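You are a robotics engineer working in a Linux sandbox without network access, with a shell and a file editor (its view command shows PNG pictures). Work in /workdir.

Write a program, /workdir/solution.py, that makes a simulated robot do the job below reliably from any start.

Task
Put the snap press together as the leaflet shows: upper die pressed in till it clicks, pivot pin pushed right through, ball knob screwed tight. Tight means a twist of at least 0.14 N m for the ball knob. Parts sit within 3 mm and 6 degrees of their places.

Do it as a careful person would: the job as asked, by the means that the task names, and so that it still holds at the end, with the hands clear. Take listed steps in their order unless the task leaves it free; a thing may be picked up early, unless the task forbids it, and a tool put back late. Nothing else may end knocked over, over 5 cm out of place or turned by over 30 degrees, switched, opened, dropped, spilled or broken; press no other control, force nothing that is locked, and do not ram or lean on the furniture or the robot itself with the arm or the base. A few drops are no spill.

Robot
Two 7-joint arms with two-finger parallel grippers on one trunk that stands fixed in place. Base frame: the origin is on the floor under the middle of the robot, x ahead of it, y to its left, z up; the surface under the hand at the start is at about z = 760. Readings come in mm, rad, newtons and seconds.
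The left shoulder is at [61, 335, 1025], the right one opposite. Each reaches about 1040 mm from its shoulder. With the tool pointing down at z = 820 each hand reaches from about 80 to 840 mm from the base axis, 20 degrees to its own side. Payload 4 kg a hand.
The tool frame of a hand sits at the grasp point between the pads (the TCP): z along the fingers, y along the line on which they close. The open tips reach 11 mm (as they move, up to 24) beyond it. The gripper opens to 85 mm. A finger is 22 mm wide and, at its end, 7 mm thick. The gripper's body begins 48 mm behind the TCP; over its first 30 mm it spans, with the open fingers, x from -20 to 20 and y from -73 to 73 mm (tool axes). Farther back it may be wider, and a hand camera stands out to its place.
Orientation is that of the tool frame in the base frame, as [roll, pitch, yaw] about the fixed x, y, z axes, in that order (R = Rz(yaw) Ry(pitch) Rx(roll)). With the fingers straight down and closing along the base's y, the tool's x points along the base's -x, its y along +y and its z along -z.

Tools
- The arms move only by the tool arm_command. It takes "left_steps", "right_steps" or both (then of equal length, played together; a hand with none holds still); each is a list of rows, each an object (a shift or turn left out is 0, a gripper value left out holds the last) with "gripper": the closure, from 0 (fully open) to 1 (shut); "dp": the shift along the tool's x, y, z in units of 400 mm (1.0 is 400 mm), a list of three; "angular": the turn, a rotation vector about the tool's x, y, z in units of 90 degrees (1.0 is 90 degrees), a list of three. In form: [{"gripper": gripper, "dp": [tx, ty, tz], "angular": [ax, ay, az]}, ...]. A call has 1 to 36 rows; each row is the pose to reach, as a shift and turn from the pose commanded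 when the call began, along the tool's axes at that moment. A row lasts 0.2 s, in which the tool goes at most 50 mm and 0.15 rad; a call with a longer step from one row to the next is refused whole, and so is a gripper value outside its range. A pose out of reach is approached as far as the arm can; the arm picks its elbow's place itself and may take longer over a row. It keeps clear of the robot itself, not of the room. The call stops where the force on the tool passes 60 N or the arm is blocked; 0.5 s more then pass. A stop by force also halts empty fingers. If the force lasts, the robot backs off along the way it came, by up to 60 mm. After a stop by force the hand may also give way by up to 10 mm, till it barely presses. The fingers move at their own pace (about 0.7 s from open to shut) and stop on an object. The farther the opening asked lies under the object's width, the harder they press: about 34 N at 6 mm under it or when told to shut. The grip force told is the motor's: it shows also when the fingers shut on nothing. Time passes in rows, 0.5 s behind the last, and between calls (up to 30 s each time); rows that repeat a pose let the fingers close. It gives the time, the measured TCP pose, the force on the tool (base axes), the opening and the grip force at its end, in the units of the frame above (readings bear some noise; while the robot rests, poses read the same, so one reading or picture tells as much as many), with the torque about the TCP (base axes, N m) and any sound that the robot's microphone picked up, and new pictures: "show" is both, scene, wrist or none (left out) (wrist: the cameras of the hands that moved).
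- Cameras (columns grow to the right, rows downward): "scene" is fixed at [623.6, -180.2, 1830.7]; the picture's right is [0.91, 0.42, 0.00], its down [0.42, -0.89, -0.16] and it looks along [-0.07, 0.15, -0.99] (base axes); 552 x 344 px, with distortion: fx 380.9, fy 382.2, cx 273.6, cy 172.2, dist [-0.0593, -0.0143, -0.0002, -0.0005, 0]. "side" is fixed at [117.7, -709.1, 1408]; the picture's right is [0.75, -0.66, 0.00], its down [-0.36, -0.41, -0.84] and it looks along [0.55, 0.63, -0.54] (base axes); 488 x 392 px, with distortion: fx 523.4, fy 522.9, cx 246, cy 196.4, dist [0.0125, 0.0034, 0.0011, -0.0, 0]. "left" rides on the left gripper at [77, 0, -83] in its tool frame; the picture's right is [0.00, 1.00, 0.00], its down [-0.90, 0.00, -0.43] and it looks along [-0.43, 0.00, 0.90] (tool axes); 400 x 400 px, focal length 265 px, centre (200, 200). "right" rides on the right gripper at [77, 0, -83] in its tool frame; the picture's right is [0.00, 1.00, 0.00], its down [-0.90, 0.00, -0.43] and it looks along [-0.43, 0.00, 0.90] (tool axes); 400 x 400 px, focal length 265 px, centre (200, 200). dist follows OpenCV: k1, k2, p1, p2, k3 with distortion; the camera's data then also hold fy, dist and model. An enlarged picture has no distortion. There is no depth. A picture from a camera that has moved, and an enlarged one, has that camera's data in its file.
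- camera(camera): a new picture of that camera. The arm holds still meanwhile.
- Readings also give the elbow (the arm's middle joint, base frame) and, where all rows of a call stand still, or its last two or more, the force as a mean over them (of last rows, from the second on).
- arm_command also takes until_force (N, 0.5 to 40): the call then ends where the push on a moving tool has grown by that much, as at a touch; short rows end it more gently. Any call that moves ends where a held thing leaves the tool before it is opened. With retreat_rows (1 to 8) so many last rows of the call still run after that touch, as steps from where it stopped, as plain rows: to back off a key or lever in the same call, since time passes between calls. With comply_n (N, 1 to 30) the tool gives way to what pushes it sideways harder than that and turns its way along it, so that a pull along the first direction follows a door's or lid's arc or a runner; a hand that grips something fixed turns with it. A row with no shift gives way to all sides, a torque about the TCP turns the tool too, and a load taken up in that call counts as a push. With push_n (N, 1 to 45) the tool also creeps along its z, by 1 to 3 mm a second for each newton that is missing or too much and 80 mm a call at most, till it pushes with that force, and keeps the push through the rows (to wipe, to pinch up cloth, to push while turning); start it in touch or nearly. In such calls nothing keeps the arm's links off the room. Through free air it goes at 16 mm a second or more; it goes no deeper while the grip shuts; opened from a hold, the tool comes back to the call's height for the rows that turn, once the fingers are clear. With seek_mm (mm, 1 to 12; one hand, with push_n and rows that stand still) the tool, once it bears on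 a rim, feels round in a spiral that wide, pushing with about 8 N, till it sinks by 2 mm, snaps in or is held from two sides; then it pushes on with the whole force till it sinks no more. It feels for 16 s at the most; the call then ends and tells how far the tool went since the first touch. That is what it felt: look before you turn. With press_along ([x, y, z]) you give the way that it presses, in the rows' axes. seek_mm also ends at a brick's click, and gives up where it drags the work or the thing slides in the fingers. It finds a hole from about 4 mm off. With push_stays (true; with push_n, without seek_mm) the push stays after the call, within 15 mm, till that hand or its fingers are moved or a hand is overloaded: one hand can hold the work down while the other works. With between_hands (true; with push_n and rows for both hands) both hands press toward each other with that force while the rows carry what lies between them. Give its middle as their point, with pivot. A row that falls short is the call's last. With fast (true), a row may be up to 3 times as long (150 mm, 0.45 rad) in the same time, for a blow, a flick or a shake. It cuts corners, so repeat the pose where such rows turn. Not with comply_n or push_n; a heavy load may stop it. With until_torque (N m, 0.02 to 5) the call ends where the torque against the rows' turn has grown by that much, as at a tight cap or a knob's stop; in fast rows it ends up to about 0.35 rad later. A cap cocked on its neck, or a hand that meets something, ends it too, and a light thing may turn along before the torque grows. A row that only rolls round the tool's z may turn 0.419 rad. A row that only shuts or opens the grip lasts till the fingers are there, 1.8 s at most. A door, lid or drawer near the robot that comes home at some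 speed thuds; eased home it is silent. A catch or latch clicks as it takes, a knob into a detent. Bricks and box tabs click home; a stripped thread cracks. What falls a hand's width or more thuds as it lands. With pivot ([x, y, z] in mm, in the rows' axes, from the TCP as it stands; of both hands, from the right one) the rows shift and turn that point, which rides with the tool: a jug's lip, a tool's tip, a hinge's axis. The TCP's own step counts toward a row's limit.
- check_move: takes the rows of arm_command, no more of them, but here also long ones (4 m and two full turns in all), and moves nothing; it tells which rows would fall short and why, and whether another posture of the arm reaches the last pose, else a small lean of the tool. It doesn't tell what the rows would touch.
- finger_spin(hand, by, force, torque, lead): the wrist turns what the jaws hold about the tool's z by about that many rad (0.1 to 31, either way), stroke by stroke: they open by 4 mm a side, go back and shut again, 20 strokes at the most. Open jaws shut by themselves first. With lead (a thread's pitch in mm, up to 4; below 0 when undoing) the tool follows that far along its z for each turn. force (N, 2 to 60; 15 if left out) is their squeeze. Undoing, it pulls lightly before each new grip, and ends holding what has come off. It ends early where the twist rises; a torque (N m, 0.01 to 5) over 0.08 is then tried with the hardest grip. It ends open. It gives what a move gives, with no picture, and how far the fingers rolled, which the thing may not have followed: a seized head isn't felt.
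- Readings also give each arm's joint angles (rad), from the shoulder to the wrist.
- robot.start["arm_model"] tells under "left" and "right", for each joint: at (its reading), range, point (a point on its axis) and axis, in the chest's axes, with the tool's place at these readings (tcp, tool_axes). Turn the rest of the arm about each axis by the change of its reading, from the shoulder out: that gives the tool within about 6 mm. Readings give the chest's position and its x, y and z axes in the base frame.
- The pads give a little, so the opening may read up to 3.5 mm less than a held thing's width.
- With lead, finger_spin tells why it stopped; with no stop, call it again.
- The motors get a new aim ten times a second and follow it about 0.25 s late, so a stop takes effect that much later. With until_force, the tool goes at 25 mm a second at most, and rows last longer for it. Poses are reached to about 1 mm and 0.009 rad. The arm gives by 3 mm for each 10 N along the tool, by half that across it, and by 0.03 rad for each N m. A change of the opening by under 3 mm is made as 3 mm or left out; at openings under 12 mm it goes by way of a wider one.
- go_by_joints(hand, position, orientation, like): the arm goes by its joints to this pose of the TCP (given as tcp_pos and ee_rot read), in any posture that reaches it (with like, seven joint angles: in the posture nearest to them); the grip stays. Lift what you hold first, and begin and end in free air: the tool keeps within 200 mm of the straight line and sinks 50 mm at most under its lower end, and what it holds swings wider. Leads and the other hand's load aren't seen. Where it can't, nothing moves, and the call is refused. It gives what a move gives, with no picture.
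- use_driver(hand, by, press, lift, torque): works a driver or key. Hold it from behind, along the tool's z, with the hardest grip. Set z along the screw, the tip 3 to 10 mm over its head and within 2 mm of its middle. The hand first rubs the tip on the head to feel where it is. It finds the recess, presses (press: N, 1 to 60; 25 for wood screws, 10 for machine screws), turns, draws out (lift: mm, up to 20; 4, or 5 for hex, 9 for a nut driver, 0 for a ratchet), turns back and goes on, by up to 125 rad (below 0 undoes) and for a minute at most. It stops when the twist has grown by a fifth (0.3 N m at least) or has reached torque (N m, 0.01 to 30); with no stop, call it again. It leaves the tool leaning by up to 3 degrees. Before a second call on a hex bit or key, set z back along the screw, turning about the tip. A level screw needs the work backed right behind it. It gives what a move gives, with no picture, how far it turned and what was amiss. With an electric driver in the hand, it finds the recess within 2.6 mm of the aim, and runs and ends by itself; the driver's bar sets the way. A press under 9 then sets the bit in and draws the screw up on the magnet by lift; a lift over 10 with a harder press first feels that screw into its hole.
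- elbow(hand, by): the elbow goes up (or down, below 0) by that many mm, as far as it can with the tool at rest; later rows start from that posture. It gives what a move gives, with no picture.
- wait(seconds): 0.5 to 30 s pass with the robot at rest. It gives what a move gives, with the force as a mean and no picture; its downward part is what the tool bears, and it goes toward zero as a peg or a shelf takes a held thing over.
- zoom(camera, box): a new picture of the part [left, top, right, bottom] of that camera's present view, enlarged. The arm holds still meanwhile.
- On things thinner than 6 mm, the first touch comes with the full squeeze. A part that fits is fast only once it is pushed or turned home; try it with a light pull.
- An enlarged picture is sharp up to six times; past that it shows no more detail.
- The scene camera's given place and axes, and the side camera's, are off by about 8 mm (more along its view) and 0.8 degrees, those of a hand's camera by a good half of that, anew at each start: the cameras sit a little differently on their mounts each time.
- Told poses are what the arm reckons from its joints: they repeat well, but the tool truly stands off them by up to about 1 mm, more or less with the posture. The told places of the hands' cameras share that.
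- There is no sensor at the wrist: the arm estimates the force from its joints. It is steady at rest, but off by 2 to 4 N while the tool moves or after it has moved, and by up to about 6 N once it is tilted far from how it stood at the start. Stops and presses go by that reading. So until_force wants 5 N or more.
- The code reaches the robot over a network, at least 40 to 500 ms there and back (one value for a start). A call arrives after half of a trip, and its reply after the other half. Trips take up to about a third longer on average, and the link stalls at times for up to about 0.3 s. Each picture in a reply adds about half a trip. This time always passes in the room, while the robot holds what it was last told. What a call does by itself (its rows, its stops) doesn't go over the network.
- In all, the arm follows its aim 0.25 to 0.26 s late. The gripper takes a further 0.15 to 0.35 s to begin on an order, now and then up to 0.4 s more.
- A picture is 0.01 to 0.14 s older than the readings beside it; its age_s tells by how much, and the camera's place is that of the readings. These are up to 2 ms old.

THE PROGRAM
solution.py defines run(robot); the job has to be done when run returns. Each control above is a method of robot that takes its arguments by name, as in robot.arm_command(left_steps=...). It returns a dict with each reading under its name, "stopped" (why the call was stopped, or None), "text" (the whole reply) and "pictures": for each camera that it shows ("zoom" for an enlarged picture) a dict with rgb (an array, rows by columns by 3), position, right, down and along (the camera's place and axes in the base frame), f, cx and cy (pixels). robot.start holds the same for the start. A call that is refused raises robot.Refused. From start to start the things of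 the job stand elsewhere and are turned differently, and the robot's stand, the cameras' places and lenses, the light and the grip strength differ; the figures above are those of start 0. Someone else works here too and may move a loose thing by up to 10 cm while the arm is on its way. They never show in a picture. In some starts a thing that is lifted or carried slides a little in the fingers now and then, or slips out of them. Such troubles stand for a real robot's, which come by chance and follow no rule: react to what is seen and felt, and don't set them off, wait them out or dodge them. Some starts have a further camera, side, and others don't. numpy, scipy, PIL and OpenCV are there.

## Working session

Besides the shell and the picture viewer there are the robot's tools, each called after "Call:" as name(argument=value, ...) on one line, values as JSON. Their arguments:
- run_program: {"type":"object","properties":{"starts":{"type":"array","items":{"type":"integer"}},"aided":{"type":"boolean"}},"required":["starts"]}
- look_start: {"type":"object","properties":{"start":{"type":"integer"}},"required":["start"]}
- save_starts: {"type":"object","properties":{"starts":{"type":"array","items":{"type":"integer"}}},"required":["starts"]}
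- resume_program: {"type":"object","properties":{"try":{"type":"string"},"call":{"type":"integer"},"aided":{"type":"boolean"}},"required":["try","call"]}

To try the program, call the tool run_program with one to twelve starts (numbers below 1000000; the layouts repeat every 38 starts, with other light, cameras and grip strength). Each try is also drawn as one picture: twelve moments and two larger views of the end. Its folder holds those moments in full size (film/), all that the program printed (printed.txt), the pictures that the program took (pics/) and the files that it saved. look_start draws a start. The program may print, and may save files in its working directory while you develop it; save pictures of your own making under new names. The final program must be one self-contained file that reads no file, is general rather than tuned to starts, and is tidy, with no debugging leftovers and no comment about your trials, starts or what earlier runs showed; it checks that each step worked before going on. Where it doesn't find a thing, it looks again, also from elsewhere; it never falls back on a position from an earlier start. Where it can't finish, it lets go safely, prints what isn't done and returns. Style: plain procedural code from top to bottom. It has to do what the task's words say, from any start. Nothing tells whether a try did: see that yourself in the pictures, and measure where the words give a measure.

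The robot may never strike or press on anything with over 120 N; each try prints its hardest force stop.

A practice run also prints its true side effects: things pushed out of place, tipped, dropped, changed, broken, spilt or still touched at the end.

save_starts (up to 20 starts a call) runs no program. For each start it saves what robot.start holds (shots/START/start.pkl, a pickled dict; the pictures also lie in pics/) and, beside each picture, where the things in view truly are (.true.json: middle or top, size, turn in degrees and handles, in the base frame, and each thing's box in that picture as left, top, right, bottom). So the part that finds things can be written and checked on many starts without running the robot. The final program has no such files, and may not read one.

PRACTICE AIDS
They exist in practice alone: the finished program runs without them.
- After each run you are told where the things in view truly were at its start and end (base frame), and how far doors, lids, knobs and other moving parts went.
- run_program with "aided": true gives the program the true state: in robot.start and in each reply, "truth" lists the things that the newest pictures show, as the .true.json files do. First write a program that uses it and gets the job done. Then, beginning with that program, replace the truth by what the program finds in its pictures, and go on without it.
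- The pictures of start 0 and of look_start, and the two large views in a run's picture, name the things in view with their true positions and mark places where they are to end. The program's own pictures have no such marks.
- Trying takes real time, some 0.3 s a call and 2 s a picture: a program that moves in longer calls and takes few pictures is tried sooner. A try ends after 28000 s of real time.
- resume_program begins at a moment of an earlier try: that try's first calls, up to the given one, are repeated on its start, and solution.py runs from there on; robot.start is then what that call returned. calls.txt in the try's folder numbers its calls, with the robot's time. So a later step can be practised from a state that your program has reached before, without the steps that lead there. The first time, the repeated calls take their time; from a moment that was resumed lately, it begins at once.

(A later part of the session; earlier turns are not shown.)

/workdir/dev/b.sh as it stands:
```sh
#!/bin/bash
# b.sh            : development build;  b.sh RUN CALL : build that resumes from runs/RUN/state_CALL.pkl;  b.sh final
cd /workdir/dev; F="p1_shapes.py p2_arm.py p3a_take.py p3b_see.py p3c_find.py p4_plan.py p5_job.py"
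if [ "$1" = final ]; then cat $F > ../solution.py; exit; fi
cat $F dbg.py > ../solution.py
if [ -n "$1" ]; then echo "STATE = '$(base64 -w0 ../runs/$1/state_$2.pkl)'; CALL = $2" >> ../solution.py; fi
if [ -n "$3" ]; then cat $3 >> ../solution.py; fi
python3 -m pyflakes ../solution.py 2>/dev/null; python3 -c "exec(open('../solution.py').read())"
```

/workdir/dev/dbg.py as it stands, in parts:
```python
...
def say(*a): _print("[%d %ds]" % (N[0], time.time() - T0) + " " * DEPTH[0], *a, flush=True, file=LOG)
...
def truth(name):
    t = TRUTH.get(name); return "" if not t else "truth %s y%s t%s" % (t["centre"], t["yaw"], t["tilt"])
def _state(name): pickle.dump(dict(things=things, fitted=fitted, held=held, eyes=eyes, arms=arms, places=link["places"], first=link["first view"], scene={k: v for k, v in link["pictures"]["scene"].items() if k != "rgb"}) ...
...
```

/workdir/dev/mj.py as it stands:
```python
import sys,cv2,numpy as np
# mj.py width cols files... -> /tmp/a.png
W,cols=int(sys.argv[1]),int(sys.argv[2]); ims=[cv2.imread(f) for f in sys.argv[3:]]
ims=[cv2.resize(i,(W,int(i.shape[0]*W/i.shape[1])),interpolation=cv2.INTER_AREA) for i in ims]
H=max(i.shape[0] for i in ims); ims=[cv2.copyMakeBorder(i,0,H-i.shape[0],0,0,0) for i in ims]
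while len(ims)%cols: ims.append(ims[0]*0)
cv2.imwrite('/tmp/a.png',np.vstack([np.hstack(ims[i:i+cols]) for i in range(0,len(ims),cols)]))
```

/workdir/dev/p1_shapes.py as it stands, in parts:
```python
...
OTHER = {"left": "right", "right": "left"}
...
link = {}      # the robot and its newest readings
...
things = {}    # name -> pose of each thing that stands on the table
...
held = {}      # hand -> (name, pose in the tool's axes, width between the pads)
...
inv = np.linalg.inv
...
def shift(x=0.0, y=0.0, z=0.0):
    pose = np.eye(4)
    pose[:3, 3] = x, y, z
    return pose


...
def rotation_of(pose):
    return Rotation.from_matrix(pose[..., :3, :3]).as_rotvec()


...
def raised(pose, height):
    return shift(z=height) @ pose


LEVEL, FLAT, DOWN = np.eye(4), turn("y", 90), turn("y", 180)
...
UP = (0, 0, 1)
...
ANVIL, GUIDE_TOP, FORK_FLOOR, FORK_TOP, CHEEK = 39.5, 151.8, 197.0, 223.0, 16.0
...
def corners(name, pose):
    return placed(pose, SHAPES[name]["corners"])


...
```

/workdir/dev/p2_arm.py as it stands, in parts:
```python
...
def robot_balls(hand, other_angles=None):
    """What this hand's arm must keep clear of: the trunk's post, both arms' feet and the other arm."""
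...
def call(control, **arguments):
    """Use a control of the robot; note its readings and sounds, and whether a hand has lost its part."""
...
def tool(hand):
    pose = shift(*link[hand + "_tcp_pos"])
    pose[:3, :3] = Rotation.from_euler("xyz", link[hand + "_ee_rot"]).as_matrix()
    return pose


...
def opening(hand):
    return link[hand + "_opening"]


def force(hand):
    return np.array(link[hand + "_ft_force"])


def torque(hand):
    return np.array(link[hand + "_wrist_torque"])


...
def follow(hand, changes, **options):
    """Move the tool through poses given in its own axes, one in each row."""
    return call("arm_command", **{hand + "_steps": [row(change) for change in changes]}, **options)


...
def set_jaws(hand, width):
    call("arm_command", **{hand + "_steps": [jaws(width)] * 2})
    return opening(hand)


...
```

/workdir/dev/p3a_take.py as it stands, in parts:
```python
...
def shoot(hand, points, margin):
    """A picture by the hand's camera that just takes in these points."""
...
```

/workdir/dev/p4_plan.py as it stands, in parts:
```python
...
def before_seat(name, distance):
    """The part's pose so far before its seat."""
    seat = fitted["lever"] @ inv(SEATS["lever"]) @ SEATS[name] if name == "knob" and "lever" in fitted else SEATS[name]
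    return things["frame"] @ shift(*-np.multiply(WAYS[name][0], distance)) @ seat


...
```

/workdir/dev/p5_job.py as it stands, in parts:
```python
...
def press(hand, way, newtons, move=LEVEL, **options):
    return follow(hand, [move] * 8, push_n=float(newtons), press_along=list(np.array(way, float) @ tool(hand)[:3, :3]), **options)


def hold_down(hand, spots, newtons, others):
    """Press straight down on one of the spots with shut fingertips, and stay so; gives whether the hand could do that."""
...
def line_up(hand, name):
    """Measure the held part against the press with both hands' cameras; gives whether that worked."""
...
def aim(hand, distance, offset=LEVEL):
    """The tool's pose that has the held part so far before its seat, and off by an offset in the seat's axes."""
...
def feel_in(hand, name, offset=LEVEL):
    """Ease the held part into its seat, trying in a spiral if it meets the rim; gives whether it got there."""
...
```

```bash
cd /workdir/runs; sed -n '/===== upper die/,$p' 040_start85/log.txt | cut -c1-190 | head -70
```

```text
[283 705s] ===== upper die
[292 719s]  v16_r_upperdie [567.4 194.3 772.3] z[0. 0. 1.] sup 0.94 truth [567.0, 195.0, 772.0] y-139.0 t180
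[292 719s]  examine upper die [568. 193. 772.] True
[292 721s]  plan left stem slope 89 cost 8.2 8
[305 741s]  last_look left upper die [-0.13  0.49 -0.36]
[311 749s]  grip left upper die 15.9 -> 8.1 [0.6 0.  1.1]
[313 754s]  hand_over left [ 612. -120.  838.]
[336 799s]  v17_m_upperdie moved [ 0.92 -0.83  0.55] [-0.8  1.   0.1] sup [0.98 1.  ] [0. 0.] frame moved [-0. -0.] 
[348 815s]  grip right upper die 30.7 -> 21.5 [2.  0.6 2.7]
[376 877s]  v18_m_upperdie moved [ 0.25  0.59 -0.61] [ 0.1  1.3 -0. ] sup [0.99 0.98 0.97] [0.85 0.97 0.81] frame moved [-0.3 -0.1] 
[387 899s]  press l 40.0 z 981.8 [39.2  2. ]
[388 904s]  press l 40.0 z 981.6 [39.8  2.1]
[388 904s]  hold_down left 40 True [-4.4  3.  39.8] slope 47
[394 922s]  ease r went 1.5 short 1.51 F [1.   0.08 0.2 ]
[402 949s]  press r 12 z -1.4 [ 40.2 -12.3]
[403 954s]  press r 17 z -1.0 [ 40.3 -18.2]
[404 960s]  press r 22 z -0.6 [ 40.2 -21.8]
[405 965s]  press r 26 z 4.7 [ 40.3 -25.2]
[406 972s]  press r 2 z 4.0 [39.9 -1.3]
[423 1020s]  v19_m_upperdie moved [-5.26  0.36  0.88] [ 0.2  1.4 -0. ] sup [1.   0.94 0.82] [0.85 0.98 0.7 ] frame moved [-0.5  0.3] 
[434 1048s]  press l 40.0 z 982.1 [39.4  0.3]
[435 1053s]  press l 40.0 z 981.9 [40.1  0.4]
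[435 1053s]  hold_down left 40 True [-6.5  3.9 40.1] slope 48
[449 1099s]  press r 12 z -1.2 [ 40.2 -11.7]
[450 1106s]  press r 17 z -1.1 [ 40.5 -16.9]
[451 1113s]  press r 22 z -1.0 [ 40.7 -22.6]
[452 1120s]  press r 26 z -1.0 [ 40.7 -26.8]
[453 1126s]  press r 30 z -1.0 [ 40.9 -30.8]
[454 1133s]  press r 35 z -1.0 [ 41. -35.]
[455 1139s]  press r 2 z -1.4 [40.  -2.2]
[472 1182s]  v20_m_upperdie moved [ 0.01 -0.01 -0.02] [ 0.1  0.5 -0.2] sup [1.   0.98 0.81] [0.85 0.98 0.62] frame moved [-0.2 -0.2] 
[483 1206s]  press l 40.0 z 981.8 [39.3  0.5]
[484 1211s]  press l 40.0 z 981.6 [39.4  0.5]
[484 1211s]  hold_down left 40 True [-3.9  3.7 39.4] slope 47
[498 1255s]  press r 12 z -1.2 [ 39.9 -12.8]
[499 1262s]  press r 17 z -1.1 [ 39.9 -17.1]
[500 1269s]  press r 22 z -1.1 [ 39.9 -22.6]
[501 1276s]  press r 26 z -1.1 [ 40.1 -26.8]
[502 1283s]  press r 30 z -1.1 [ 40.1 -29.6]
[503 1290s]  press r 35 z -1.1 [ 40.2 -35.4]
[504 1297s]  press r 2 z -1.2 [39.4 -3. ]
[508 1313s] PRINT upper die: the upper die didn't go in
[508 1313s] ===== recover
[543 1381s]  v21_m_ram moved [0.4  0.03 0.13] [-0. -0.  0.] sup [0.94 0.97] [0.81 0.8 ] frame moved [ 0. -0.] 
[543 1381s]  check ram -0.11 d[ 0.54 -0.06 -0.11] tilt[-0.1 -0. ] yaw 0.2 truth [684.0, 26.0, 910.0] y176.0 t180
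[543 1381s] ===== upper die
[582 1448s]  v22_m_upperdie moved [-0.05 -0.02  0.07] [0.1 0.5 0. ] sup [1.   0.93 0.83] [0.85 0.99 0.71] frame moved [-0.1 -0. ] 
[593 1471s]  press l 40.0 z 981.9 [39.8  0.4]
[594 1476s]  press l 40.0 z 981.8 [40.6  0.5]
[594 1476s]  hold_down left 40 True [-4.9  2.2 40.6] slope 47
[606 1509s]  press r 12 z -1.4 [ 39.7 -12.5]
[607 1515s]  press r 17 z -1.3 [ 39.9 -17.6]
[608 1520s]  press r 22 z -1.3 [ 40. -22.]
[609 1526s]  press r 26 z -1.3 [ 40.1 -26.2]
[610 1531s]  press r 30 z -1.3 [ 40.2 -30.4]
[611 1536s]  press r 35 z -1.3 [ 40.3 -34.7]
[612 1543s]  press r 2 z -1.4 [39.4 -2. ]
[630 1587s]  v23_m_upperdie moved [ 0.2  -0.12 -0.36] [ 0.2  0.1 -0.3] sup [0.98 0.94 0.91] [0.86 0.97 0.94] frame moved [0.2 0.1] 
[645 1624s]  press l 40.0 z 982.0 [38.4  1.2]
[646 1631s]  press l 40.0 z 981.5 [40.9  1.2]
[646 1631s]  hold_down left 40 True [-4.4  6.1 40.9] slope 47
[660 1683s]  press r 12 z -1.6 [ 41.1 -12. ]
[661 1689s]  press r 17 z -1.5 [ 41.2 -17.9]
[662 1695s]  press r 22 z -1.5 [ 41.3 -22.2]
[663 1702s]  press r 26 z -1.5 [ 41.6 -26.4]
[664 1709s]  press r 30 z -1.5 [ 41.7 -30.8]
[665 1716s]  press r 35 z -1.5 [ 41.6 -34.8]
[666 1724s]  press r 2 z -1.6 [40.9 -2.3]
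[684 1776s]  v24_m_upperdie moved [ 0.1  -0.03  0.46] [0.2 0.4 0.2] sup [1.   0.94 0.79] [0.87 0.99 0.74] frame moved [0. 0.] 
[693 1797s]  press l 40.0 z 981.6 [38.8  0.7]
```

```bash
cd /workdir/runs; grep -h -E "hold_down|STOPPED" 040_*/log.txt | cut -c1-130 | awk '{ $1=""; $2=""; print }' | sort | uniq -c | sort -rn | head -30; grep -c STOPPED 040_*/log.txt
```

```text
      4   STOPPED arm_command stopped in row 8 (left hand): it sank and bears again, or is held from two sides; the commanded po
      1   hold_down right 40 True [-4.1 -3.9 40.6] slope 47
      1   hold_down right 40 True [-2.2 -2.8 40.9] slope 48
      1   hold_down right 40 True [-10.3 -6.8 40.8] slope 47
      1   hold_down right 10 True [-1.8 -2.6 9.6] slope 49
      1   hold_down left 40 True [-8.3 5. 40.9] slope 47
      1   hold_down left 40 True [-8. 5.9 40.2] slope 48
      1   hold_down left 40 True [-7.7 4.4 40.4] slope 47
      1   hold_down left 40 True [-7.5 -0.3 39.4] slope 48
      1   hold_down left 40 True [-6.9 4.8 41. ] slope 47
      1   hold_down left 40 True [-6.7 2.5 40. ] slope 68
      1   hold_down left 40 True [-6.5 3.9 40.1] slope 48
      1   hold_down left 40 True [-6.2 4.4 40.4] slope 47
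      1   hold_down left 40 True [-5.9 4.6 39.9] slope 47
      1   hold_down left 40 True [-5.5 3.8 40.8] slope 47
      1   hold_down left 40 True [-5.3 2.6 40. ] slope 46
      1   hold_down left 40 True [-5. 3.6 41.1] slope 47
      1   hold_down left 40 True [-4.9 2.2 40.6] slope 47
      1   hold_down left 40 True [-4.7 3.9 40. ] slope 47
      1   hold_down left 40 True [-4.6 4.2 40.7] slope 46
      1   hold_down left 40 True [-4.6 4.2 39.7] slope 46
      1   hold_down left 40 True [-4.6 3.8 40.5] slope 46
      1   hold_down left 40 True [-4.4 6.1 40.9] slope 47
      1   hold_down left 40 True [-4.4 3. 39.8] slope 47
      1   hold_down left 40 True [-4.4 2.7 39.8] slope 47
      1   hold_down left 40 True [-4.3 4.4 40.6] slope 47
      1   hold_down left 40 True [-4.2 2.7 39.1] slope 48
      1   hold_down left 40 True [-4. 4.4 41. ] slope 47
      1   hold_down left 40 True [-3.9 3.7 39.4] slope 47
      1   hold_down left 40 True [-3.8 4.6 39.8] slope 48
040_start115/log.txt:2
040_start83/log.txt:1
040_start85/log.txt:0
040_start86/log.txt:1
040_start88/log.txt:1
040_start89/log.txt:0
040_start90/log.txt:0
040_start91/log.txt:8
040_start92/log.txt:1
040_start95/log.txt:2
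```

```bash
cd /workdir/runs; for r in 039_* 040_*; do echo -n "$r: "; grep -E "press . (12|17|22|26|30|35) |heard" $r/log.txt | head -7 | sed -E 's/^\[[^]]*\] *//; s/press . //; s/\[.*//; s/TEXT heard/H/' | cut -c1-22 | tr '\n' '|'; echo; done; sed -n '/===== upper die/,$p' 040_start85/log.txt | grep -vE "press|hold_down" | cut -c1-150 | tail -32
```

```text
039_start117: H: thud|H: thud, thud, thud|
039_start77: H: thud|
039_start78: 12 z -1.3 |17 z -1.2 |22 z -1.0 |26 z 2.8 |12 z -1.4 |17 z -1.1 |H: snap|
039_start80: 12 z -0.7 |H: snap|17 z 0.6 |stroke 90/4.5 twist 0.|stroke 90/4.5 twist 0.|stroke 90/4.5 twist 0.|stroke 35/4.5 twist 0.|
039_start81: H: snap|12 z -0.5 |stroke 90/4.5 twist 0.|stroke 35/4.5 twist 0.|stroke 20/4.5 twist 0.|stroke 20/4.5 twist 0.|
039_start82: 12 z -1.0 |17 z -0.8 |22 z 0.3 |26 z 2.7 |12 z -1.4 |17 z -1.2 |22 z -0.8 |
039_start84: H: thud|H: snap|12 z 0.4 |stroke 90/4.5 twist 0.|stroke 35/4.5 twist 0.|stroke 35/4.5 twist 0.|stroke 35/4.5 twist 0.|
039_start87: 12 z -1.1 |H: snap|17 z -0.2 |stroke 90/4.5 twist 0.|stroke 35/4.5 twist 0.|stroke 20/4.5 twist 0.|stroke 20/4.5 twist 0.|
039_start93: 12 z 3.7 |12 z 4.5 |12 z 4.5 |12 z 5.7 |H: snap|12 z -0.0 |stroke 35/4.5 twist 0.|
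039_start94: H: snap|12 z 0.5 |stroke 90/4.5 twist 0.|stroke 90/4.5 twist 0.|stroke 35/4.5 twist 0.|stroke 35/4.5 twist 0.|stroke 20/4.5 twist 0.|
040_start115: 12 z -1.2 |17 z -0.9 |H: snap|22 z 1.1 |stroke 35/4.5 twist 0.|stroke 35/4.5 twist 0.|stroke 20/4.5 twist 0.|
040_start83: 12 z -1.0 |17 z -0.7 |H: snap|22 z 0.8 |stroke 90/4.5 twist 0.|stroke 90/4.5 twist 0.|stroke 35/4.5 twist 0.|
040_start85: 12 z -1.4 |17 z -1.0 |22 z -0.6 |26 z 4.7 |12 z -1.2 |17 z -1.1 |22 z -1.0 |
040_start86: 12 z -1.5 |17 z -1.1 |H: snap|22 z 0.0 |stroke 35/4.5 twist 0.|stroke 20/4.5 twist 0.|stroke 35/4.5 twist 0.|
040_start88: 12 z -1.2 |17 z -0.8 |H: snap|22 z 0.1 |stroke 90/4.5 twist 0.|stroke 35/4.5 twist 0.|stroke 20/4.5 twist 0.|
040_start89: 12 z -1.5 |17 z -1.3 |22 z -1.1 |26 z -0.2 |H: snap|30 z 2.5 |stroke 90/4.5 twist 0.|
040_start90: 12 z -1.3 |H: snap|17 z -0.3 |stroke 35/4.5 twist 0.|stroke 35/4.5 twist 0.|stroke 20/4.5 twist 0.|stroke 20/4.5 twist 0.|
040_start91: 12 z -0.6 |17 z -0.4 |22 z 0.2 |H: snap|26 z 4.1 |stroke 35/4.5 twist 0.|stroke 20/4.5 twist 0.|
040_start92: H: snap|12 z 0.6 |stroke 90/4.5 twist 0.|stroke 90/4.5 twist 0.|stroke 90/4.5 twist 0.|stroke 90/4.5 twist 0.|stroke 35/4.5 twist 0.|
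040_start95: 12 z -0.9 |17 z -0.8 |22 z -0.8 |H: snap|26 z 2.2 |stroke 35/4.5 twist 0.|stroke 35/4.5 twist 0.|
[1513 4277s]  v40_m_upperdie moved [0.13 0.03 0.17] [ 0.1  0.4 -0.2] sup [0.93 0.89 0.91] [0.84 0.99 0.6 ] frame moved [-0.2 -0. ] 
[1549 4413s] PRINT upper die: the upper die didn't go in
[1549 4413s] ===== recover
[1582 4468s]  v41_m_ram moved [ 0.45 -0.28 -0.01] [-0.   0.1  0.1] sup [0.93 0.95] [0.88 0.83] frame moved [ 0.7 -0.4] 
[1582 4468s]  check ram -0.25 d[ 0.44  0.69 -0.25] tilt[ 0.1 -0.1] yaw -0.6 truth [685.0, 25.0, 910.0] y176.0 t180
[1582 4468s] ===== upper die
[1626 4545s]  v42_m_upperdie moved [-0.12  0.03 -0.28] [ 0.2 -0.4  0.1] sup [1.   0.89 0.85] [0.84 0.93 0.61] frame moved [-0.7 -0.5] 
[1650 4609s]  ease r went 5.2 short 1.61 F [-0.31  1.47 -3.6 ]
[1676 4727s]  v43_m_upperdie moved [-0.52 -0.22  0.37] [ 0.2  0.  -0.1] sup [0.98 0.95 0.9 ] [0.87 0.91 0.95] frame moved [-0.   0.2] 
[1693 4775s]  ease r went 2.2 short 1.58 F [-1.21  0.09 -0.7 ]
[1726 4906s]  v44_m_upperdie moved [ 0.26  0.03 -0.24] [ 0.   0.1 -0.3] sup [0.98 0.96 0.92] [0.85 0.97 0.95] frame moved [0.2 0.2] 
[1749 4967s]  ease r went 2.2 short 1.58 F [-4.05 -0.58 -4.71]
[1760 5045s] PRINT upper die: the upper die didn't go in
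[1760 5045s] ===== recover
[1805 5127s]  v45_m_ram moved [ 0.41 -0.58  0.12] [ 0.1 -0.2  0. ] sup [0.87 0.95] [0.75 0.81] frame moved [ 0.4 -0.4] 
[1805 5127s]  check ram -0.13 d[ 0.44  0.49 -0.13] tilt[-0.  -0.2] yaw -0.6 truth [685.0, 25.0, 910.0] y176.0 t180
[1805 5127s] ===== upper die
[1852 5218s]  v46_m_upperdie moved [-0.16 -0.2  -0.06] [ 0.2 -0.4  0.3] sup [0.98 0.97 0.92] [0.87 0.93 0.95] frame moved [ 0.  -0.4] 
[1875 5295s]  ease r went 1.7 short 1.53 F [-1.31  2.29 -0.21]
[1899 5397s]  v47_m_upperdie moved [ 0.29 -0.07 -0.26] [0.3 0.3 0.4] sup [1.   0.97 0.95] [0.84 0.98 0.98] frame moved [0.5 0.1] 
[1946 5569s]  v48_m_upperdie moved [ 0.1  -0.06  0.18] [-0.1  0.3 -0.7] sup [1.   0.97 0.71] [0.86 0.97 0.76] frame moved [ 0.1 -0.2] 
[1975 5687s] PRINT upper die: the upper die didn't go in
[1975 5687s] ===== recover
[2015 5763s]  v49_m_ram moved [-0.29 -0.86 -0.14] [-0.2  0.3 -0. ] sup [0.97 0.92] [0.75 0.94] frame moved [ 0.1 -0.2] 
[2015 5763s]  check ram -0.26 d[ 0.17 -0.23 -0.26] tilt[ 0.3 -0. ] yaw -0.8 truth [686.0, 25.0, 910.0] y175.0 t180
[2015 5763s] ===== upper die
[2049 5833s]  v50_m_upperdie moved [ 0.06  0.28 -0.33] [-0.   0.1  0.3] sup [0.98 0.92 0.88] [0.91 0.99 0.56] frame moved [0.2 0.7] 
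[2096 6008s]  v51_m_upperdie moved [-0.16  0.14  0.04] [-0.3 -0.  -0.1] sup [1.   1.   0.85] [0.89 0.98 0.72] frame moved [-0.3  0.1] 
[2147 6206s]  v52_m_upperdie moved [-0.32  0.18  0.03] [-0.1 -1.1 -1. ] sup [0.98 0.98 0.89] [0.9  0.9  0.95] frame moved [-0.3 -0.3] 
[2182 6346s] PRINT upper die: the upper die didn't go in
[2188 6364s] put_down right
[2205 6402s] PRINT Not done: upper die, lever, pin, knob, tightening, straightening.
```

```bash
cd /workdir/runs/040_start85; python3 ../../dev/mj.py 1500 1 v18_m_upperdie.jpg v19_m_upperdie.jpg
```

```text
(no output)
```

View /tmp/a.png

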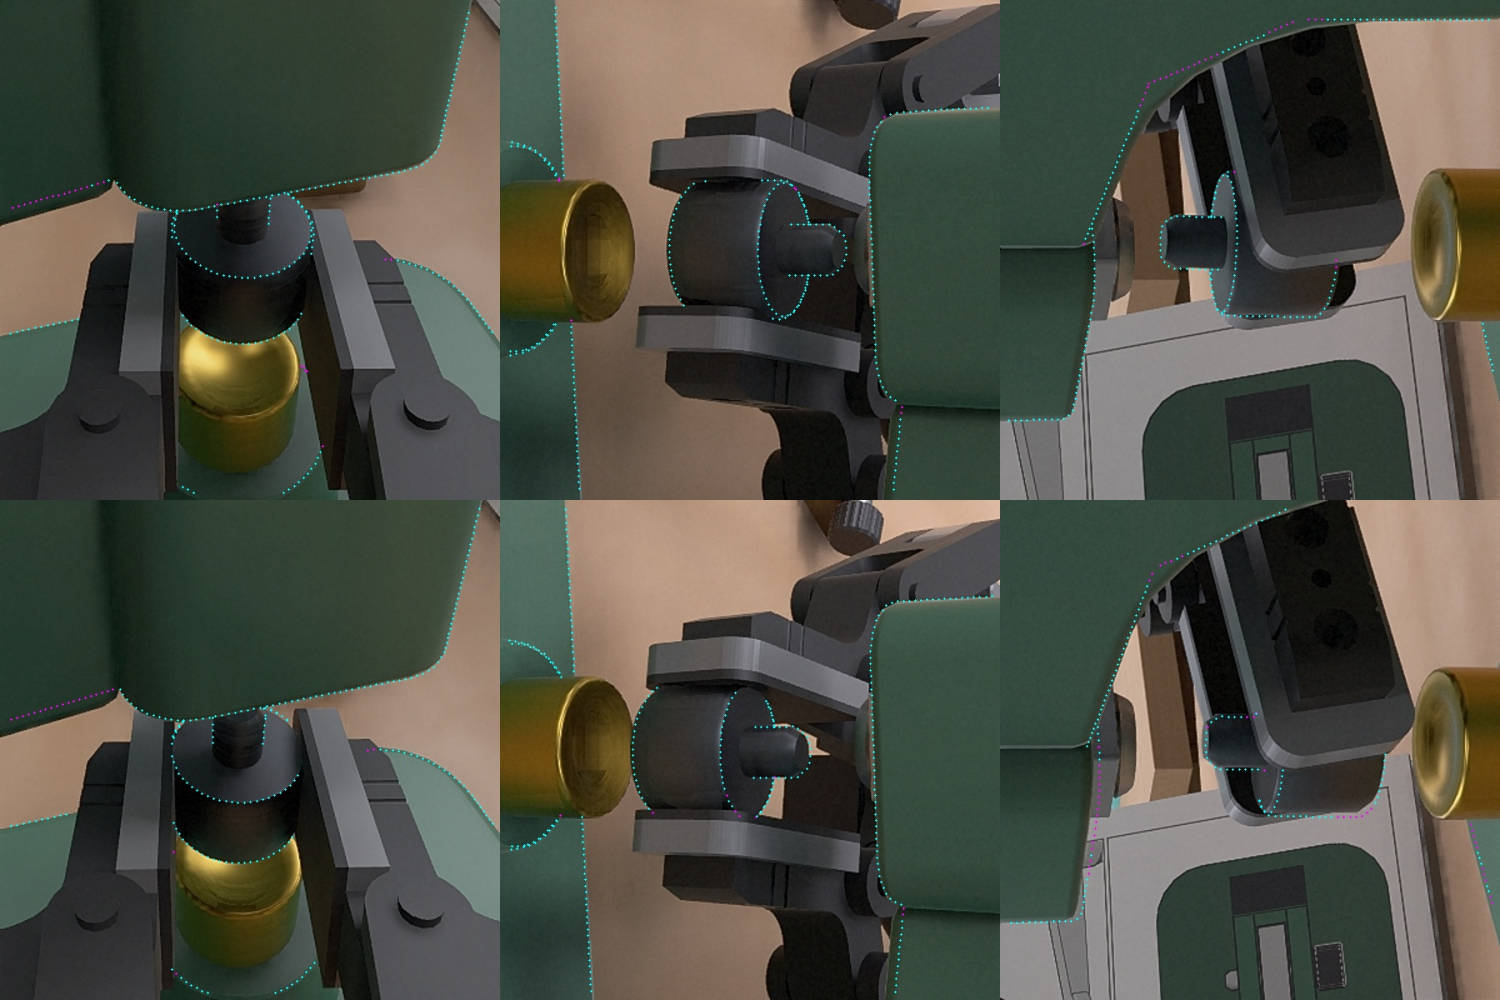

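```bash
cd /workdir/dev; grep -h -o '"\?right_finger_force[^,]*' ../runs/040_start85/calls.txt | head -2; head -c 600 ../runs/040_start85/calls.txt; cat > x11.py <<'E'


class Done(Exception): pass
def report(tag, hand, base, f0, t0):
    d = inv(base) @ tool(hand); R = base[:3, :3].T
    say(tag, "z %.2f" % (tool(hand)[2, 3] - aim(hand, 0)[2, 3]), "d", d[:3, 3], "rot", np.degrees(rotation_of(d)), "F", R @ (force(hand) - f0), "T", R @ (torque(hand) - t0), "grip", link[hand + "_finger_force"], opening(hand), "top z %.1f" % tool(OTHER[hand])[2, 3], link["heard"])
def set_in(hand, name):
    link["verbose"] = 0
    line_up(hand, name)
    other = OTHER[hand]
    hold_down(other, [things["frame"] @ shift(z=FORK_FLOOR + 3)], 40, robot_balls(other))
    link["heard"] = ""
    _state("before feel")
    f0, t0 = force(hand), torque(hand)
    feel_in(hand, name)
    base = aim(hand, 1.5)
    report("in", hand, base, f0, t0)
    for n in (6, 12, 16, 19, 21, 23, 25):
        press(hand, UP, n); report("press %d" % n, hand, base, f0, t0)
        if "snap" in link["heard"] or tool(hand)[2, 3] > aim(hand, -1.5)[2, 3]: break
    raise Done
_r2 = run
def run(robot):
    try: _r2(robot)
    except Done: pass
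E
./b.sh 040_start85 283 x11.py
```

```text
1 1.9 s go_by_joints
2 4.0 s go_by_joints
3 6.5 s go_by_joints
4 9.0 s go_by_joints
5 9.4 s camera
6 10.2 s zoom
7 10.8 s zoom
8 11.5 s zoom
9 12.2 s zoom
10 12.9 s zoom
11 13.5 s zoom
12 37.8 s go_by_joints
13 40.5 s go_by_joints
14 41.0 s zoom
15 44.5 s go_by_joints
16 46.4 s go_by_joints
17 48.4 s go_by_joints
18 50.4 s go_by_joints
19 52.6 s go_by_joints
20 54.7 s go_by_joints
21 55.2 s zoom
22 60.5 s go_by_joints
23 64.5 s go_by_joints
24 68.6 s go_by_joints
25 72.7 s go_by_joints
26 73.1 s zoom
27 80.5 s go_by_joints
28 85.8 s go_by_joints
29 86.2 s zoom
30 89.6 s go_by_joints
31 92.4 s 
```

Call:
resume_program(try="040_start85", call=283, aided=true)

```text
start 85: the program ran to its end; ended at 857 s after 117 calls; force stops 0; side effects: press ram is still touched; press upper is still touched; picture: runs/041_start85/film.png
truly, at the start (base frame, mm): snap press frame middle [655.0, 28.0, 872.0], turned 176.0 degrees; lower die middle [759.0, 187.0, 786.0], turned -102.0 degrees; return spring middle [647.0, 308.0, 776.0], turned 154.0 degrees; square ram middle [769.0, 231.0, 812.0], turned -102.0 degrees; press lever middle [503.0, -161.0, 785.0], turned -93.0 degrees; pivot pin middle [735.0, -211.0, 778.0], turned -126.0 degrees; upper die middle [567.0, 195.0, 772.0], turned -139.0 degrees; ball knob middle [750.0, 143.0, 804.0], turned -102.0 degrees; lever rest middle [502.0, -178.0, 768.0], turned -93.0 degrees
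truly, at the end (base frame, mm): snap press frame middle [655.0, 28.0, 872.0], turned 176.0 degrees; lower die middle [684.0, 26.0, 801.0], turned -145.0 degrees; return spring middle [684.0, 26.0, 928.0], turned 101.0 degrees; square ram middle [685.0, 25.0, 911.0], turned 176.0 degrees; press lever middle [503.0, -161.0, 785.0], turned -93.0 degrees; pivot pin middle [735.0, -211.0, 778.0], turned -126.0 degrees; upper die middle [684.0, 25.0, 860.0], turned -91.0 degrees; ball knob middle [750.0, 143.0, 804.0], turned -102.0 degrees; die rack middle [760.0, 187.0, 779.0], turned -102.0 degrees; pin cradle middle [741.0, -217.0, 769.0], turned -126.0 degrees; lever rest middle [502.0, -178.0, 768.0], turned -93.0 degrees; snap press leaflet middle [960.0, 100.0, 893.0], turned -108.0 degrees
```

```bash
cd /workdir/runs; r=$(ls -d 041*); echo $r; cut -c1-220 $r/log.txt | grep -v "press r\|press l"| tail -16
```

```text
041_start85
[308 586s]  grip left upper die 15.9 -> 8.1 [ 0.7  0.2 -0.3]
[310 592s]  hand_over left [673. 246. 818.]
[324 623s]  v02_m_upperdie moved [-0.52 -0.3  -1.21] [0.2 0.8 0.2] sup [0.99 1.  ] [0. 0.] frame moved [-0. -0.] 
[326 628s]  ease r went 31.4 short 0.52 F [ 0.82 -0.24  1.1 ]
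[329 632s]  grip right upper die 30.7 -> 22.0 [ 1.6 -0.2  1.3]
[374 724s]  v03_m_upperdie moved [ 0.6   0.29 -0.24] [0.1 0.8 0.1] sup [1.   0.94 0.97] [0.86 0.99 0.82] frame moved [-0.2 -0.2] 
[383 756s]  hold_down left 40 True [-5.3  5.4 41. ] slope 48
[383 756s]  ===== before feel
[393 794s]  in z -1.97 d [-0.48 -0.15 -0.02] rot [0.   0.03 0.01] F [-1.86  1.15 -0.91] T [-0.09 -0.15 -0.03] grip 35.2 21.5 top z 981.8 
[394 801s]  press 6 z -1.87 d [-0.36 -0.09  0.09] rot [ 0.06 -0.14 -0.04] F [-6.7   1.57 -1.4 ] T [-0.07 -0.13  0.01] grip 34.6 21.5 top z 981.8 
[395 807s]  press 12 z -1.67 d [-0.19 -0.24 -0.1 ] rot [ 0.01 -0.43  0.05] F [-12.38   1.87  -0.19] T [-0.08 -0.22  0.01] grip 34.9 21.5 top z 981.8 
[396 813s]  press 16 z -1.47 d [-0.01 -0.4  -0.29] rot [ 0.07 -0.89  0.11] F [-17.26   1.26   2.29] T [-0.07 -0.32  0.02] grip 35.0 21.5 top z 981.8 
[397 819s]  press 19 z -1.17 d [ 0.23 -0.81 -0.69] rot [ 0.14 -1.06  0.18] F [-20.05   1.31   3.17] T [-0.07 -0.4   0.02] grip 34.5 21.5 top z 981.9 
[398 825s]  press 21 z -1.07 d [ 0.35 -0.74 -0.58] rot [ 0.14 -1.17  0.19] F [-22.     0.53   2.34] T [-0.05 -0.32  0.  ] grip 35.1 21.5 top z 981.9 
[399 831s]  press 23 z 1.13 d [ 2.54 -1.09 -0.83] rot [ 0.1  -1.23  0.33] F [-22.61   1.8    4.28] T [-0.04 -0.49  0.01] grip 34.7 21.5 top z 981.9 
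[400 838s]  press 25 z 3.93 d [ 5.28 -0.92 -1.41] rot [ 0.1  -1.46  0.35] F [-25.51   3.12   5.2 ] T [-0.01 -0.48  0.07] grip 34.7 21.5 top z 981.9 
```

```bash
cd /workdir/runs; ls 041_start85 | head -20; tail -22 041_start85/calls.txt | tr '\n' ';'; sed -n '/feel/,$p' 041_start85/log.txt | head -3 | cut -c1-100
```

```text
calls.txt
film
film.png
log.txt
pics
printed.txt
solution.py
state_284.pkl
state_383.pkl
v01_r_upperdie.jpg
v01_r_upperdie.pkl
v02_m_upperdie.jpg
v02_m_upperdie.pkl
v03_m_upperdie.jpg
v03_m_upperdie.pkl
379 817.0 s go_by_joints;380 818.7 s arm_command;381 819.9 s arm_command;382 822.5 s arm_command;383 825.0 s arm_command;384 826.9 s arm_command;385 828.0 s arm_command;386 829.4 s arm_command;387 830.5 s arm_command;388 831.7 s arm_command;389 832.8 s arm_command;390 834.0 s arm_command;391 835.1 s arm_command;392 837.6 s arm_command;393 838.9 s arm_command;394 841.5 s arm_command;395 844.0 s arm_command;396 846.5 s arm_command;397 849.1 s arm_command;398 851.6 s arm_command;399 854.1 s arm_command;400 856.8 s arm_command;[383 756s]  ===== before feel
[393 794s]  in z -1.97 d [-0.48 -0.15 -0.02] rot [0.   0.03 0.01] F [-1.86  1.15 -0.91] T [-0.09 -0.
[394 801s]  press r 6 z -1.9 [41.  -5.3]
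```

```bash
cd /workdir/dev; cat > x12.py <<'E'


class Done(Exception): pass
def report(tag, hand, base, f0, t0):
    d = inv(base) @ tool(hand); R = base[:3, :3].T
    say(tag, "z %.2f" % (tool(hand)[2, 3] - aim(hand, 0)[2, 3]), "d", d[:3, 3], "rot", np.degrees(rotation_of(d)), "F", R @ (force(hand) - f0), "T", R @ (torque(hand) - t0), "top", tool(OTHER[hand])[:3, 3], force(OTHER[hand]), link["heard"])
def put_in(name):
    link["verbose"] = 0; hand = "right"
    f0, t0 = force(hand), torque(hand)
    feel_in(hand, name)
    base = aim(hand, 1.5)
    report("in", hand, base, f0, t0)
    press(hand, UP, 19); report("press", hand, base, f0, t0)
    for k in range(4):
        f = (force(hand) - f0) * (1, 1, 0)
        press(hand, UP, 19, shift(*f / 6 @ tool(hand)[:3, :3])); report("nulled", hand, base, f0, t0)
    for n in (21, 22.5, 24, 26):
        f = (force(hand) - f0) * (1, 1, 0)
        press(hand, UP, n, shift(*f / 6 @ tool(hand)[:3, :3])); report("press %.1f" % n, hand, base, f0, t0)
        if "snap" in link["heard"] or tool(hand)[2, 3] > aim(hand, -2)[2, 3]: break
    press(hand, UP, 2)
    held.pop(hand)
    set_jaws(hand, 27); call("wait", seconds=1); cv2.imwrite("rel.jpg", shoot(hand, corners(name, before_seat(name, 10)), 25)["rgb"][..., ::-1]); say(link["heard"], truth(name))
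    raise Done
_r2 = run
def run(robot):
    try: _r2(robot)
    except Done: pass
E
./b.sh 041_start85 383 x12.py
```

```text
(no output)
```

Call:
resume_program(try="041_start85", call=383, aided=true)

```text
start 85: the program ran to its end; ended at 871 s after 26 calls; force stops 1, the hardest at 60 N; side effects: press ram is still touched; picture: runs/042_start85/film.png
truly, at the start (base frame, mm): snap press frame middle [655.0, 28.0, 872.0], turned 176.0 degrees; lower die middle [759.0, 187.0, 786.0], turned -102.0 degrees; return spring middle [647.0, 308.0, 776.0], turned 154.0 degrees; square ram middle [769.0, 231.0, 812.0], turned -102.0 degrees; press lever middle [503.0, -161.0, 785.0], turned -93.0 degrees; pivot pin middle [735.0, -211.0, 778.0], turned -126.0 degrees; upper die middle [567.0, 195.0, 772.0], turned -139.0 degrees; ball knob middle [750.0, 143.0, 804.0], turned -102.0 degrees; lever rest middle [502.0, -178.0, 768.0], turned -93.0 degrees
truly, at the end (base frame, mm): snap press frame middle [653.0, 32.0, 872.0], turned 177.0 degrees; lower die middle [683.0, 180.0, 775.0], turned -63.0 degrees; return spring middle [682.0, 31.0, 928.0], turned 104.0 degrees; square ram middle [683.0, 31.0, 910.0], turned 177.0 degrees; press lever middle [503.0, -161.0, 785.0], turned -93.0 degrees; pivot pin middle [735.0, -211.0, 778.0], turned -126.0 degrees; upper die middle [530.0, 181.0, 771.0], turned -36.0 degrees; ball knob middle [750.0, 143.0, 804.0], turned -102.0 degrees; die rack middle [760.0, 187.0, 779.0], turned -102.0 degrees; pin cradle middle [741.0, -217.0, 769.0], turned -126.0 degrees; lever rest middle [502.0, -178.0, 768.0], turned -93.0 degrees; snap press leaflet middle [960.0, 100.0, 893.0],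 turned -108.0 degrees
```

```bash
cd /workdir/runs; r=$(ls -d 042*); echo $r; cut -c1-220 $r/log.txt | grep -v "press r\|press l"| tail -16
```

```text
042_start85
[397 241s] in z -1.67 d [-0.16  0.26  0.06] rot [-0.03 -0.13 -0.22] F [-6.02 -0.92 -1.64] T [-0.45  0.23  0.15] top [681.5  30.9 981.8] [-5.2  5.  41.1] 
[398 248s] press z -1.27 d [ 0.21 -0.22 -0.17] rot [-0.02 -0.83 -0.08] F [-19.86   0.62   1.18] T [-0.29 -0.09  0.17] top [681.8  31.  981.7] [-3.9  4.1 41.1] 
[399 254s] nulled z -1.17 d [ 0.28 -0.15 -0.37] rot [ 0.04 -0.94 -0.07] F [-20.25  -0.16   2.57] T [-0.27 -0.21  0.16] top [681.8  31.1 981.6] [-4.1  4.1 41.4] 
[400 260s] nulled z -1.17 d [ 0.28 -0.15 -0.37] rot [ 0.09 -0.94 -0.09] F [-20.43  -0.29   2.66] T [-0.27 -0.2   0.15] top [681.7  31.2 981.6] [-4.1  4.1 41.5] 
[401 267s] nulled z -1.17 d [ 0.26 -0.12 -0.46] rot [ 0.03 -0.94 -0.1 ] F [-20.33  -0.29   2.65] T [-0.27 -0.21  0.16] top [681.7  31.2 981.6] [-4.2  4.1 41.4] 
[402 273s] nulled z -1.17 d [ 0.26 -0.12 -0.46] rot [ 0.03 -0.94 -0.09] F [-20.34  -0.39   2.61] T [-0.27 -0.21  0.15] top [681.7  31.2 981.6] [-4.1  4.1 41.5] 
[403 279s] press 21.0 z -0.97 d [ 0.42 -0.55 -0.75] rot [ 0.09 -1.06 -0.06] F [-21.92   0.01   3.54] T [-0.28 -0.25  0.17] top [682.1  31.1 981.7] [-3.5  3.8 41.4] 
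[404 286s] press 22.5 z 0.03 d [ 1.41 -0.77 -0.87] rot [ 0.1  -1.23  0.01] F [-23.68   0.29   3.91] T [-0.31 -0.29  0.17] top [682.2  31.  981.7] [-3.5  3.7 41.4] 
[405 292s] press 24.0 z 3.13 d [ 4.49 -0.8  -1.26] rot [ 0.05 -1.29  0.07] F [-23.53   1.01   4.25] T [-0.41 -0.29  0.16] top [682.2  30.9 981.7] [-3.5  3.6 41.4] 
[407 305s] STOPPED arm_command stopped in row 2 (left hand): the force on the tool passed its limit at 60 N (the readings are from after the stop); the commanded pose is now the mea
[409 312s]  truth [530.0, 181.0, 771.0] y-36.0 t90
```

```bash
cd /workdir/runs/042_start85; ls film; grep -A3 "press r 2 \|STOPPED" log.txt | cut -c1-300; python3 ../../dev/mj.py 1400 3 $(ls film/* | tail -5) rel.jpg
```

```text
00_625s.png
01_660s.png
02_660s.png
03_697s.png
04_733s.png
05_733s.png
06_773s.png
07_773s.png
08_814s.png
09_859s.png
10_859s.png
11_871s.png
[406 300s] press r 2 z 2.5 [41.8 -1.3]
[407 305s] STOPPED arm_command stopped in row 2 (left hand): the force on the tool passed its limit at 60 N (the readings are from after the stop); the commanded pose is now the mea
[409 312s]  truth [530.0, 181.0, 771.0] y-36.0 t90
```

View /tmp/a.png

```text
read_image /tmp/a.png failed: ret.returncode=1, ret.stderr=b'convert: the picture is 4200x2800 pixels; each side may be at most 4096\n'
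```

```bash
cd /workdir/runs/042_start85; python3 ../../dev/mj.py 600 3 film/10* film/11* rel.jpg
```

```text
(no output)
```

View /tmp/a.png

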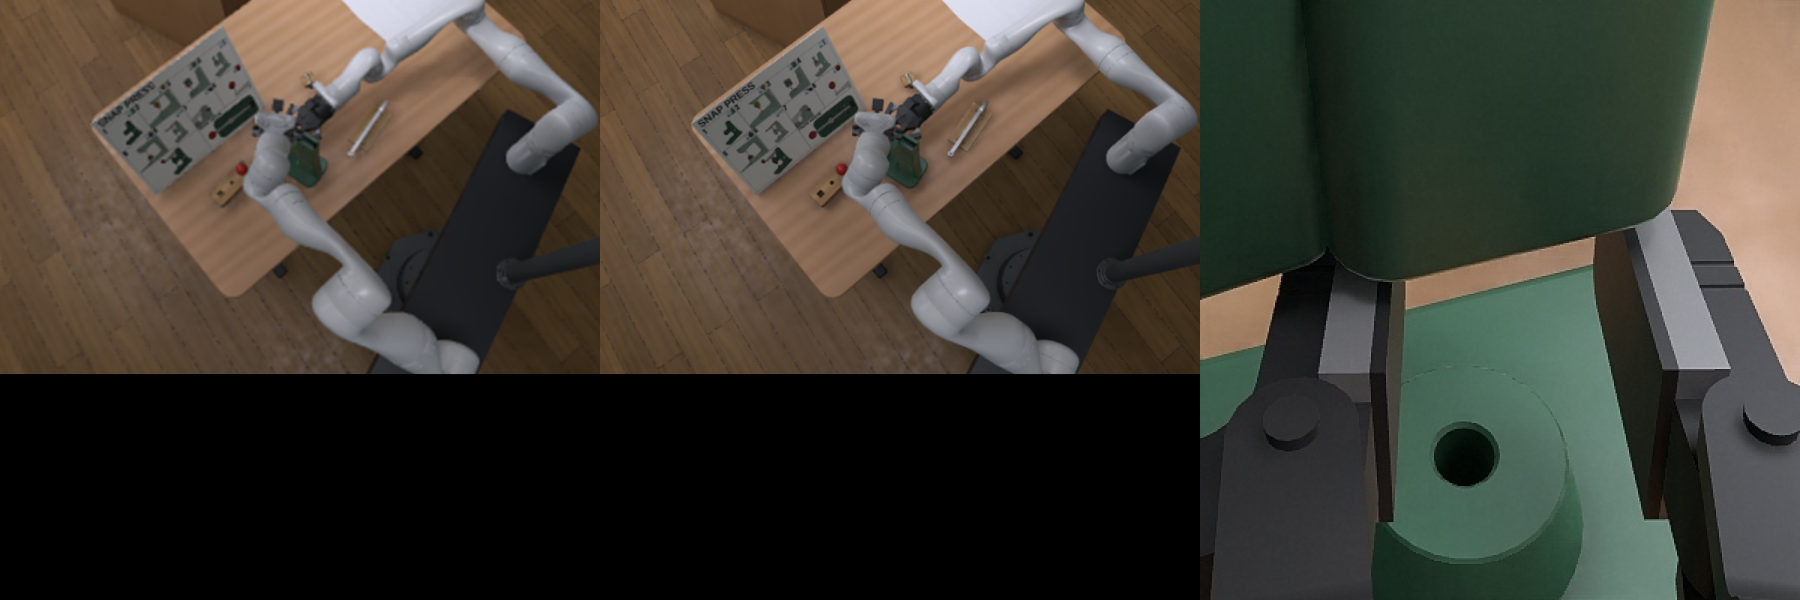

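```bash
cd /workdir/dev; python3 - <<'E'
s=open('x12.py').read()
i=s.index('    for k in range(4):'); j=s.index('    raise Done')
s=s[:i]+'''    def up(mm): return inv(tool(hand)) @ raised(tool(hand), mm)
    for mm in (3, 6, 12):
        r = follow(hand, [up(mm), LEVEL, LEVEL]); report("jab %d" % mm, hand, base, f0, t0)
        if "snap" in link["heard"] or tool(hand)[2, 3] > aim(hand, -2)[2, 3]: break
        press(hand, UP, 19); report("press", hand, base, f0, t0)
    press(hand, UP, 2)
'''+s[j:]
open('x13.py','w').write(s)
E
./b.sh 041_start85 383 x13.py
```

```text
(no output)
```

Call:
resume_program(try="041_start85", call=383, aided=true)

```text
start 85: the program ran to its end; ended at 859 s after 21 calls; force stops 0; side effects: press ram is still touched; press upper is still touched; picture: runs/043_start85/film.png
truly, at the start (base frame, mm): snap press frame middle [655.0, 28.0, 872.0], turned 176.0 degrees; lower die middle [759.0, 187.0, 786.0], turned -102.0 degrees; return spring middle [647.0, 308.0, 776.0], turned 154.0 degrees; square ram middle [769.0, 231.0, 812.0], turned -102.0 degrees; press lever middle [503.0, -161.0, 785.0], turned -93.0 degrees; pivot pin middle [735.0, -211.0, 778.0], turned -126.0 degrees; upper die middle [567.0, 195.0, 772.0], turned -139.0 degrees; ball knob middle [750.0, 143.0, 804.0], turned -102.0 degrees; lever rest middle [502.0, -178.0, 768.0], turned -93.0 degrees
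truly, at the end (base frame, mm): snap press frame middle [655.0, 28.0, 872.0], turned 176.0 degrees; lower die middle [684.0, 26.0, 801.0], turned -145.0 degrees; return spring middle [684.0, 26.0, 928.0], turned 101.0 degrees; square ram middle [685.0, 25.0, 910.0], turned 176.0 degrees; press lever middle [503.0, -161.0, 785.0], turned -93.0 degrees; pivot pin middle [735.0, -211.0, 778.0], turned -126.0 degrees; upper die middle [685.0, 26.0, 859.0], turned -89.0 degrees; ball knob middle [750.0, 143.0, 804.0], turned -102.0 degrees; die rack middle [760.0, 187.0, 779.0], turned -102.0 degrees; pin cradle middle [741.0, -217.0, 769.0], turned -126.0 degrees; lever rest middle [502.0, -178.0, 768.0], turned -93.0 degrees; snap press leaflet middle [960.0, 100.0, 893.0], turned -108.0 degrees
```

```bash
cd /workdir/runs; r=$(ls -d 043*); echo $r; cut -c1-220 $r/log.txt | grep -v "press r\|press l"| tail -9
```

```text
043_start85
[397 51s] in z -1.67 d [-0.16  0.26  0.06] rot [-0.03 -0.13 -0.22] F [-6.02 -0.92 -1.64] T [-0.45  0.23  0.15] top [681.5  30.9 981.8] [-5.2  5.  41.1] 
[398 56s] press z -1.17 d [ 0.31 -0.53 -0.19] rot [-0.02 -0.83 -0.07] F [-20.69  -0.14   1.04] T [-0.44 -0.08  0.17] top [682.1  30.9 981.7] [-3.7  3.7 41. ] 
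[399 59s] jab 3 z -1.27 d [ 0.2   0.01 -0.19] rot [ 0.09 -0.83 -0.15] F [-20.57  -1.44   1.1 ] T [-0.37 -0.15  0.11] top [681.6  31.1 981.6] [-4.1  4.3 41.3] 
[400 65s] press z -1.07 d [ 0.41 -0.44 -0.17] rot [ 0.21 -0.83 -0.1 ] F [-20.79  -0.96   0.98] T [-0.3  -0.16  0.1 ] top [682.   30.9 981.7] [-3.9  4.1 41.2] 
[401 69s] jab 6 z -0.07 d [ 1.45 -0.12 -0.01] rot [ 0.09 -0.83 -0.15] F [-18.75   0.05   1.13] T [-0.14 -0.1   0.06] top [681.6  31.1 981.6] [-4.5  4.5 41.4] 
[402 74s] press z 0.03 d [ 1.53 -0.5  -0.15] rot [ 0.09 -0.94 -0.11] F [-19.85   0.79   2.53] T [-0.15 -0.13  0.09] top [681.9  31.  981.7] [-4.1  4.3 41.4] 
[403 78s] jab 12 z 5.03 d [ 6.48 -0.3  -0.85] rot [-0.04 -0.53 -0.29] F [-12.54   2.08   0.77] T [-0.06 -0.08  0.14] top [681.3  31.  981.8] [-4.6  4.3 41.3] 
```

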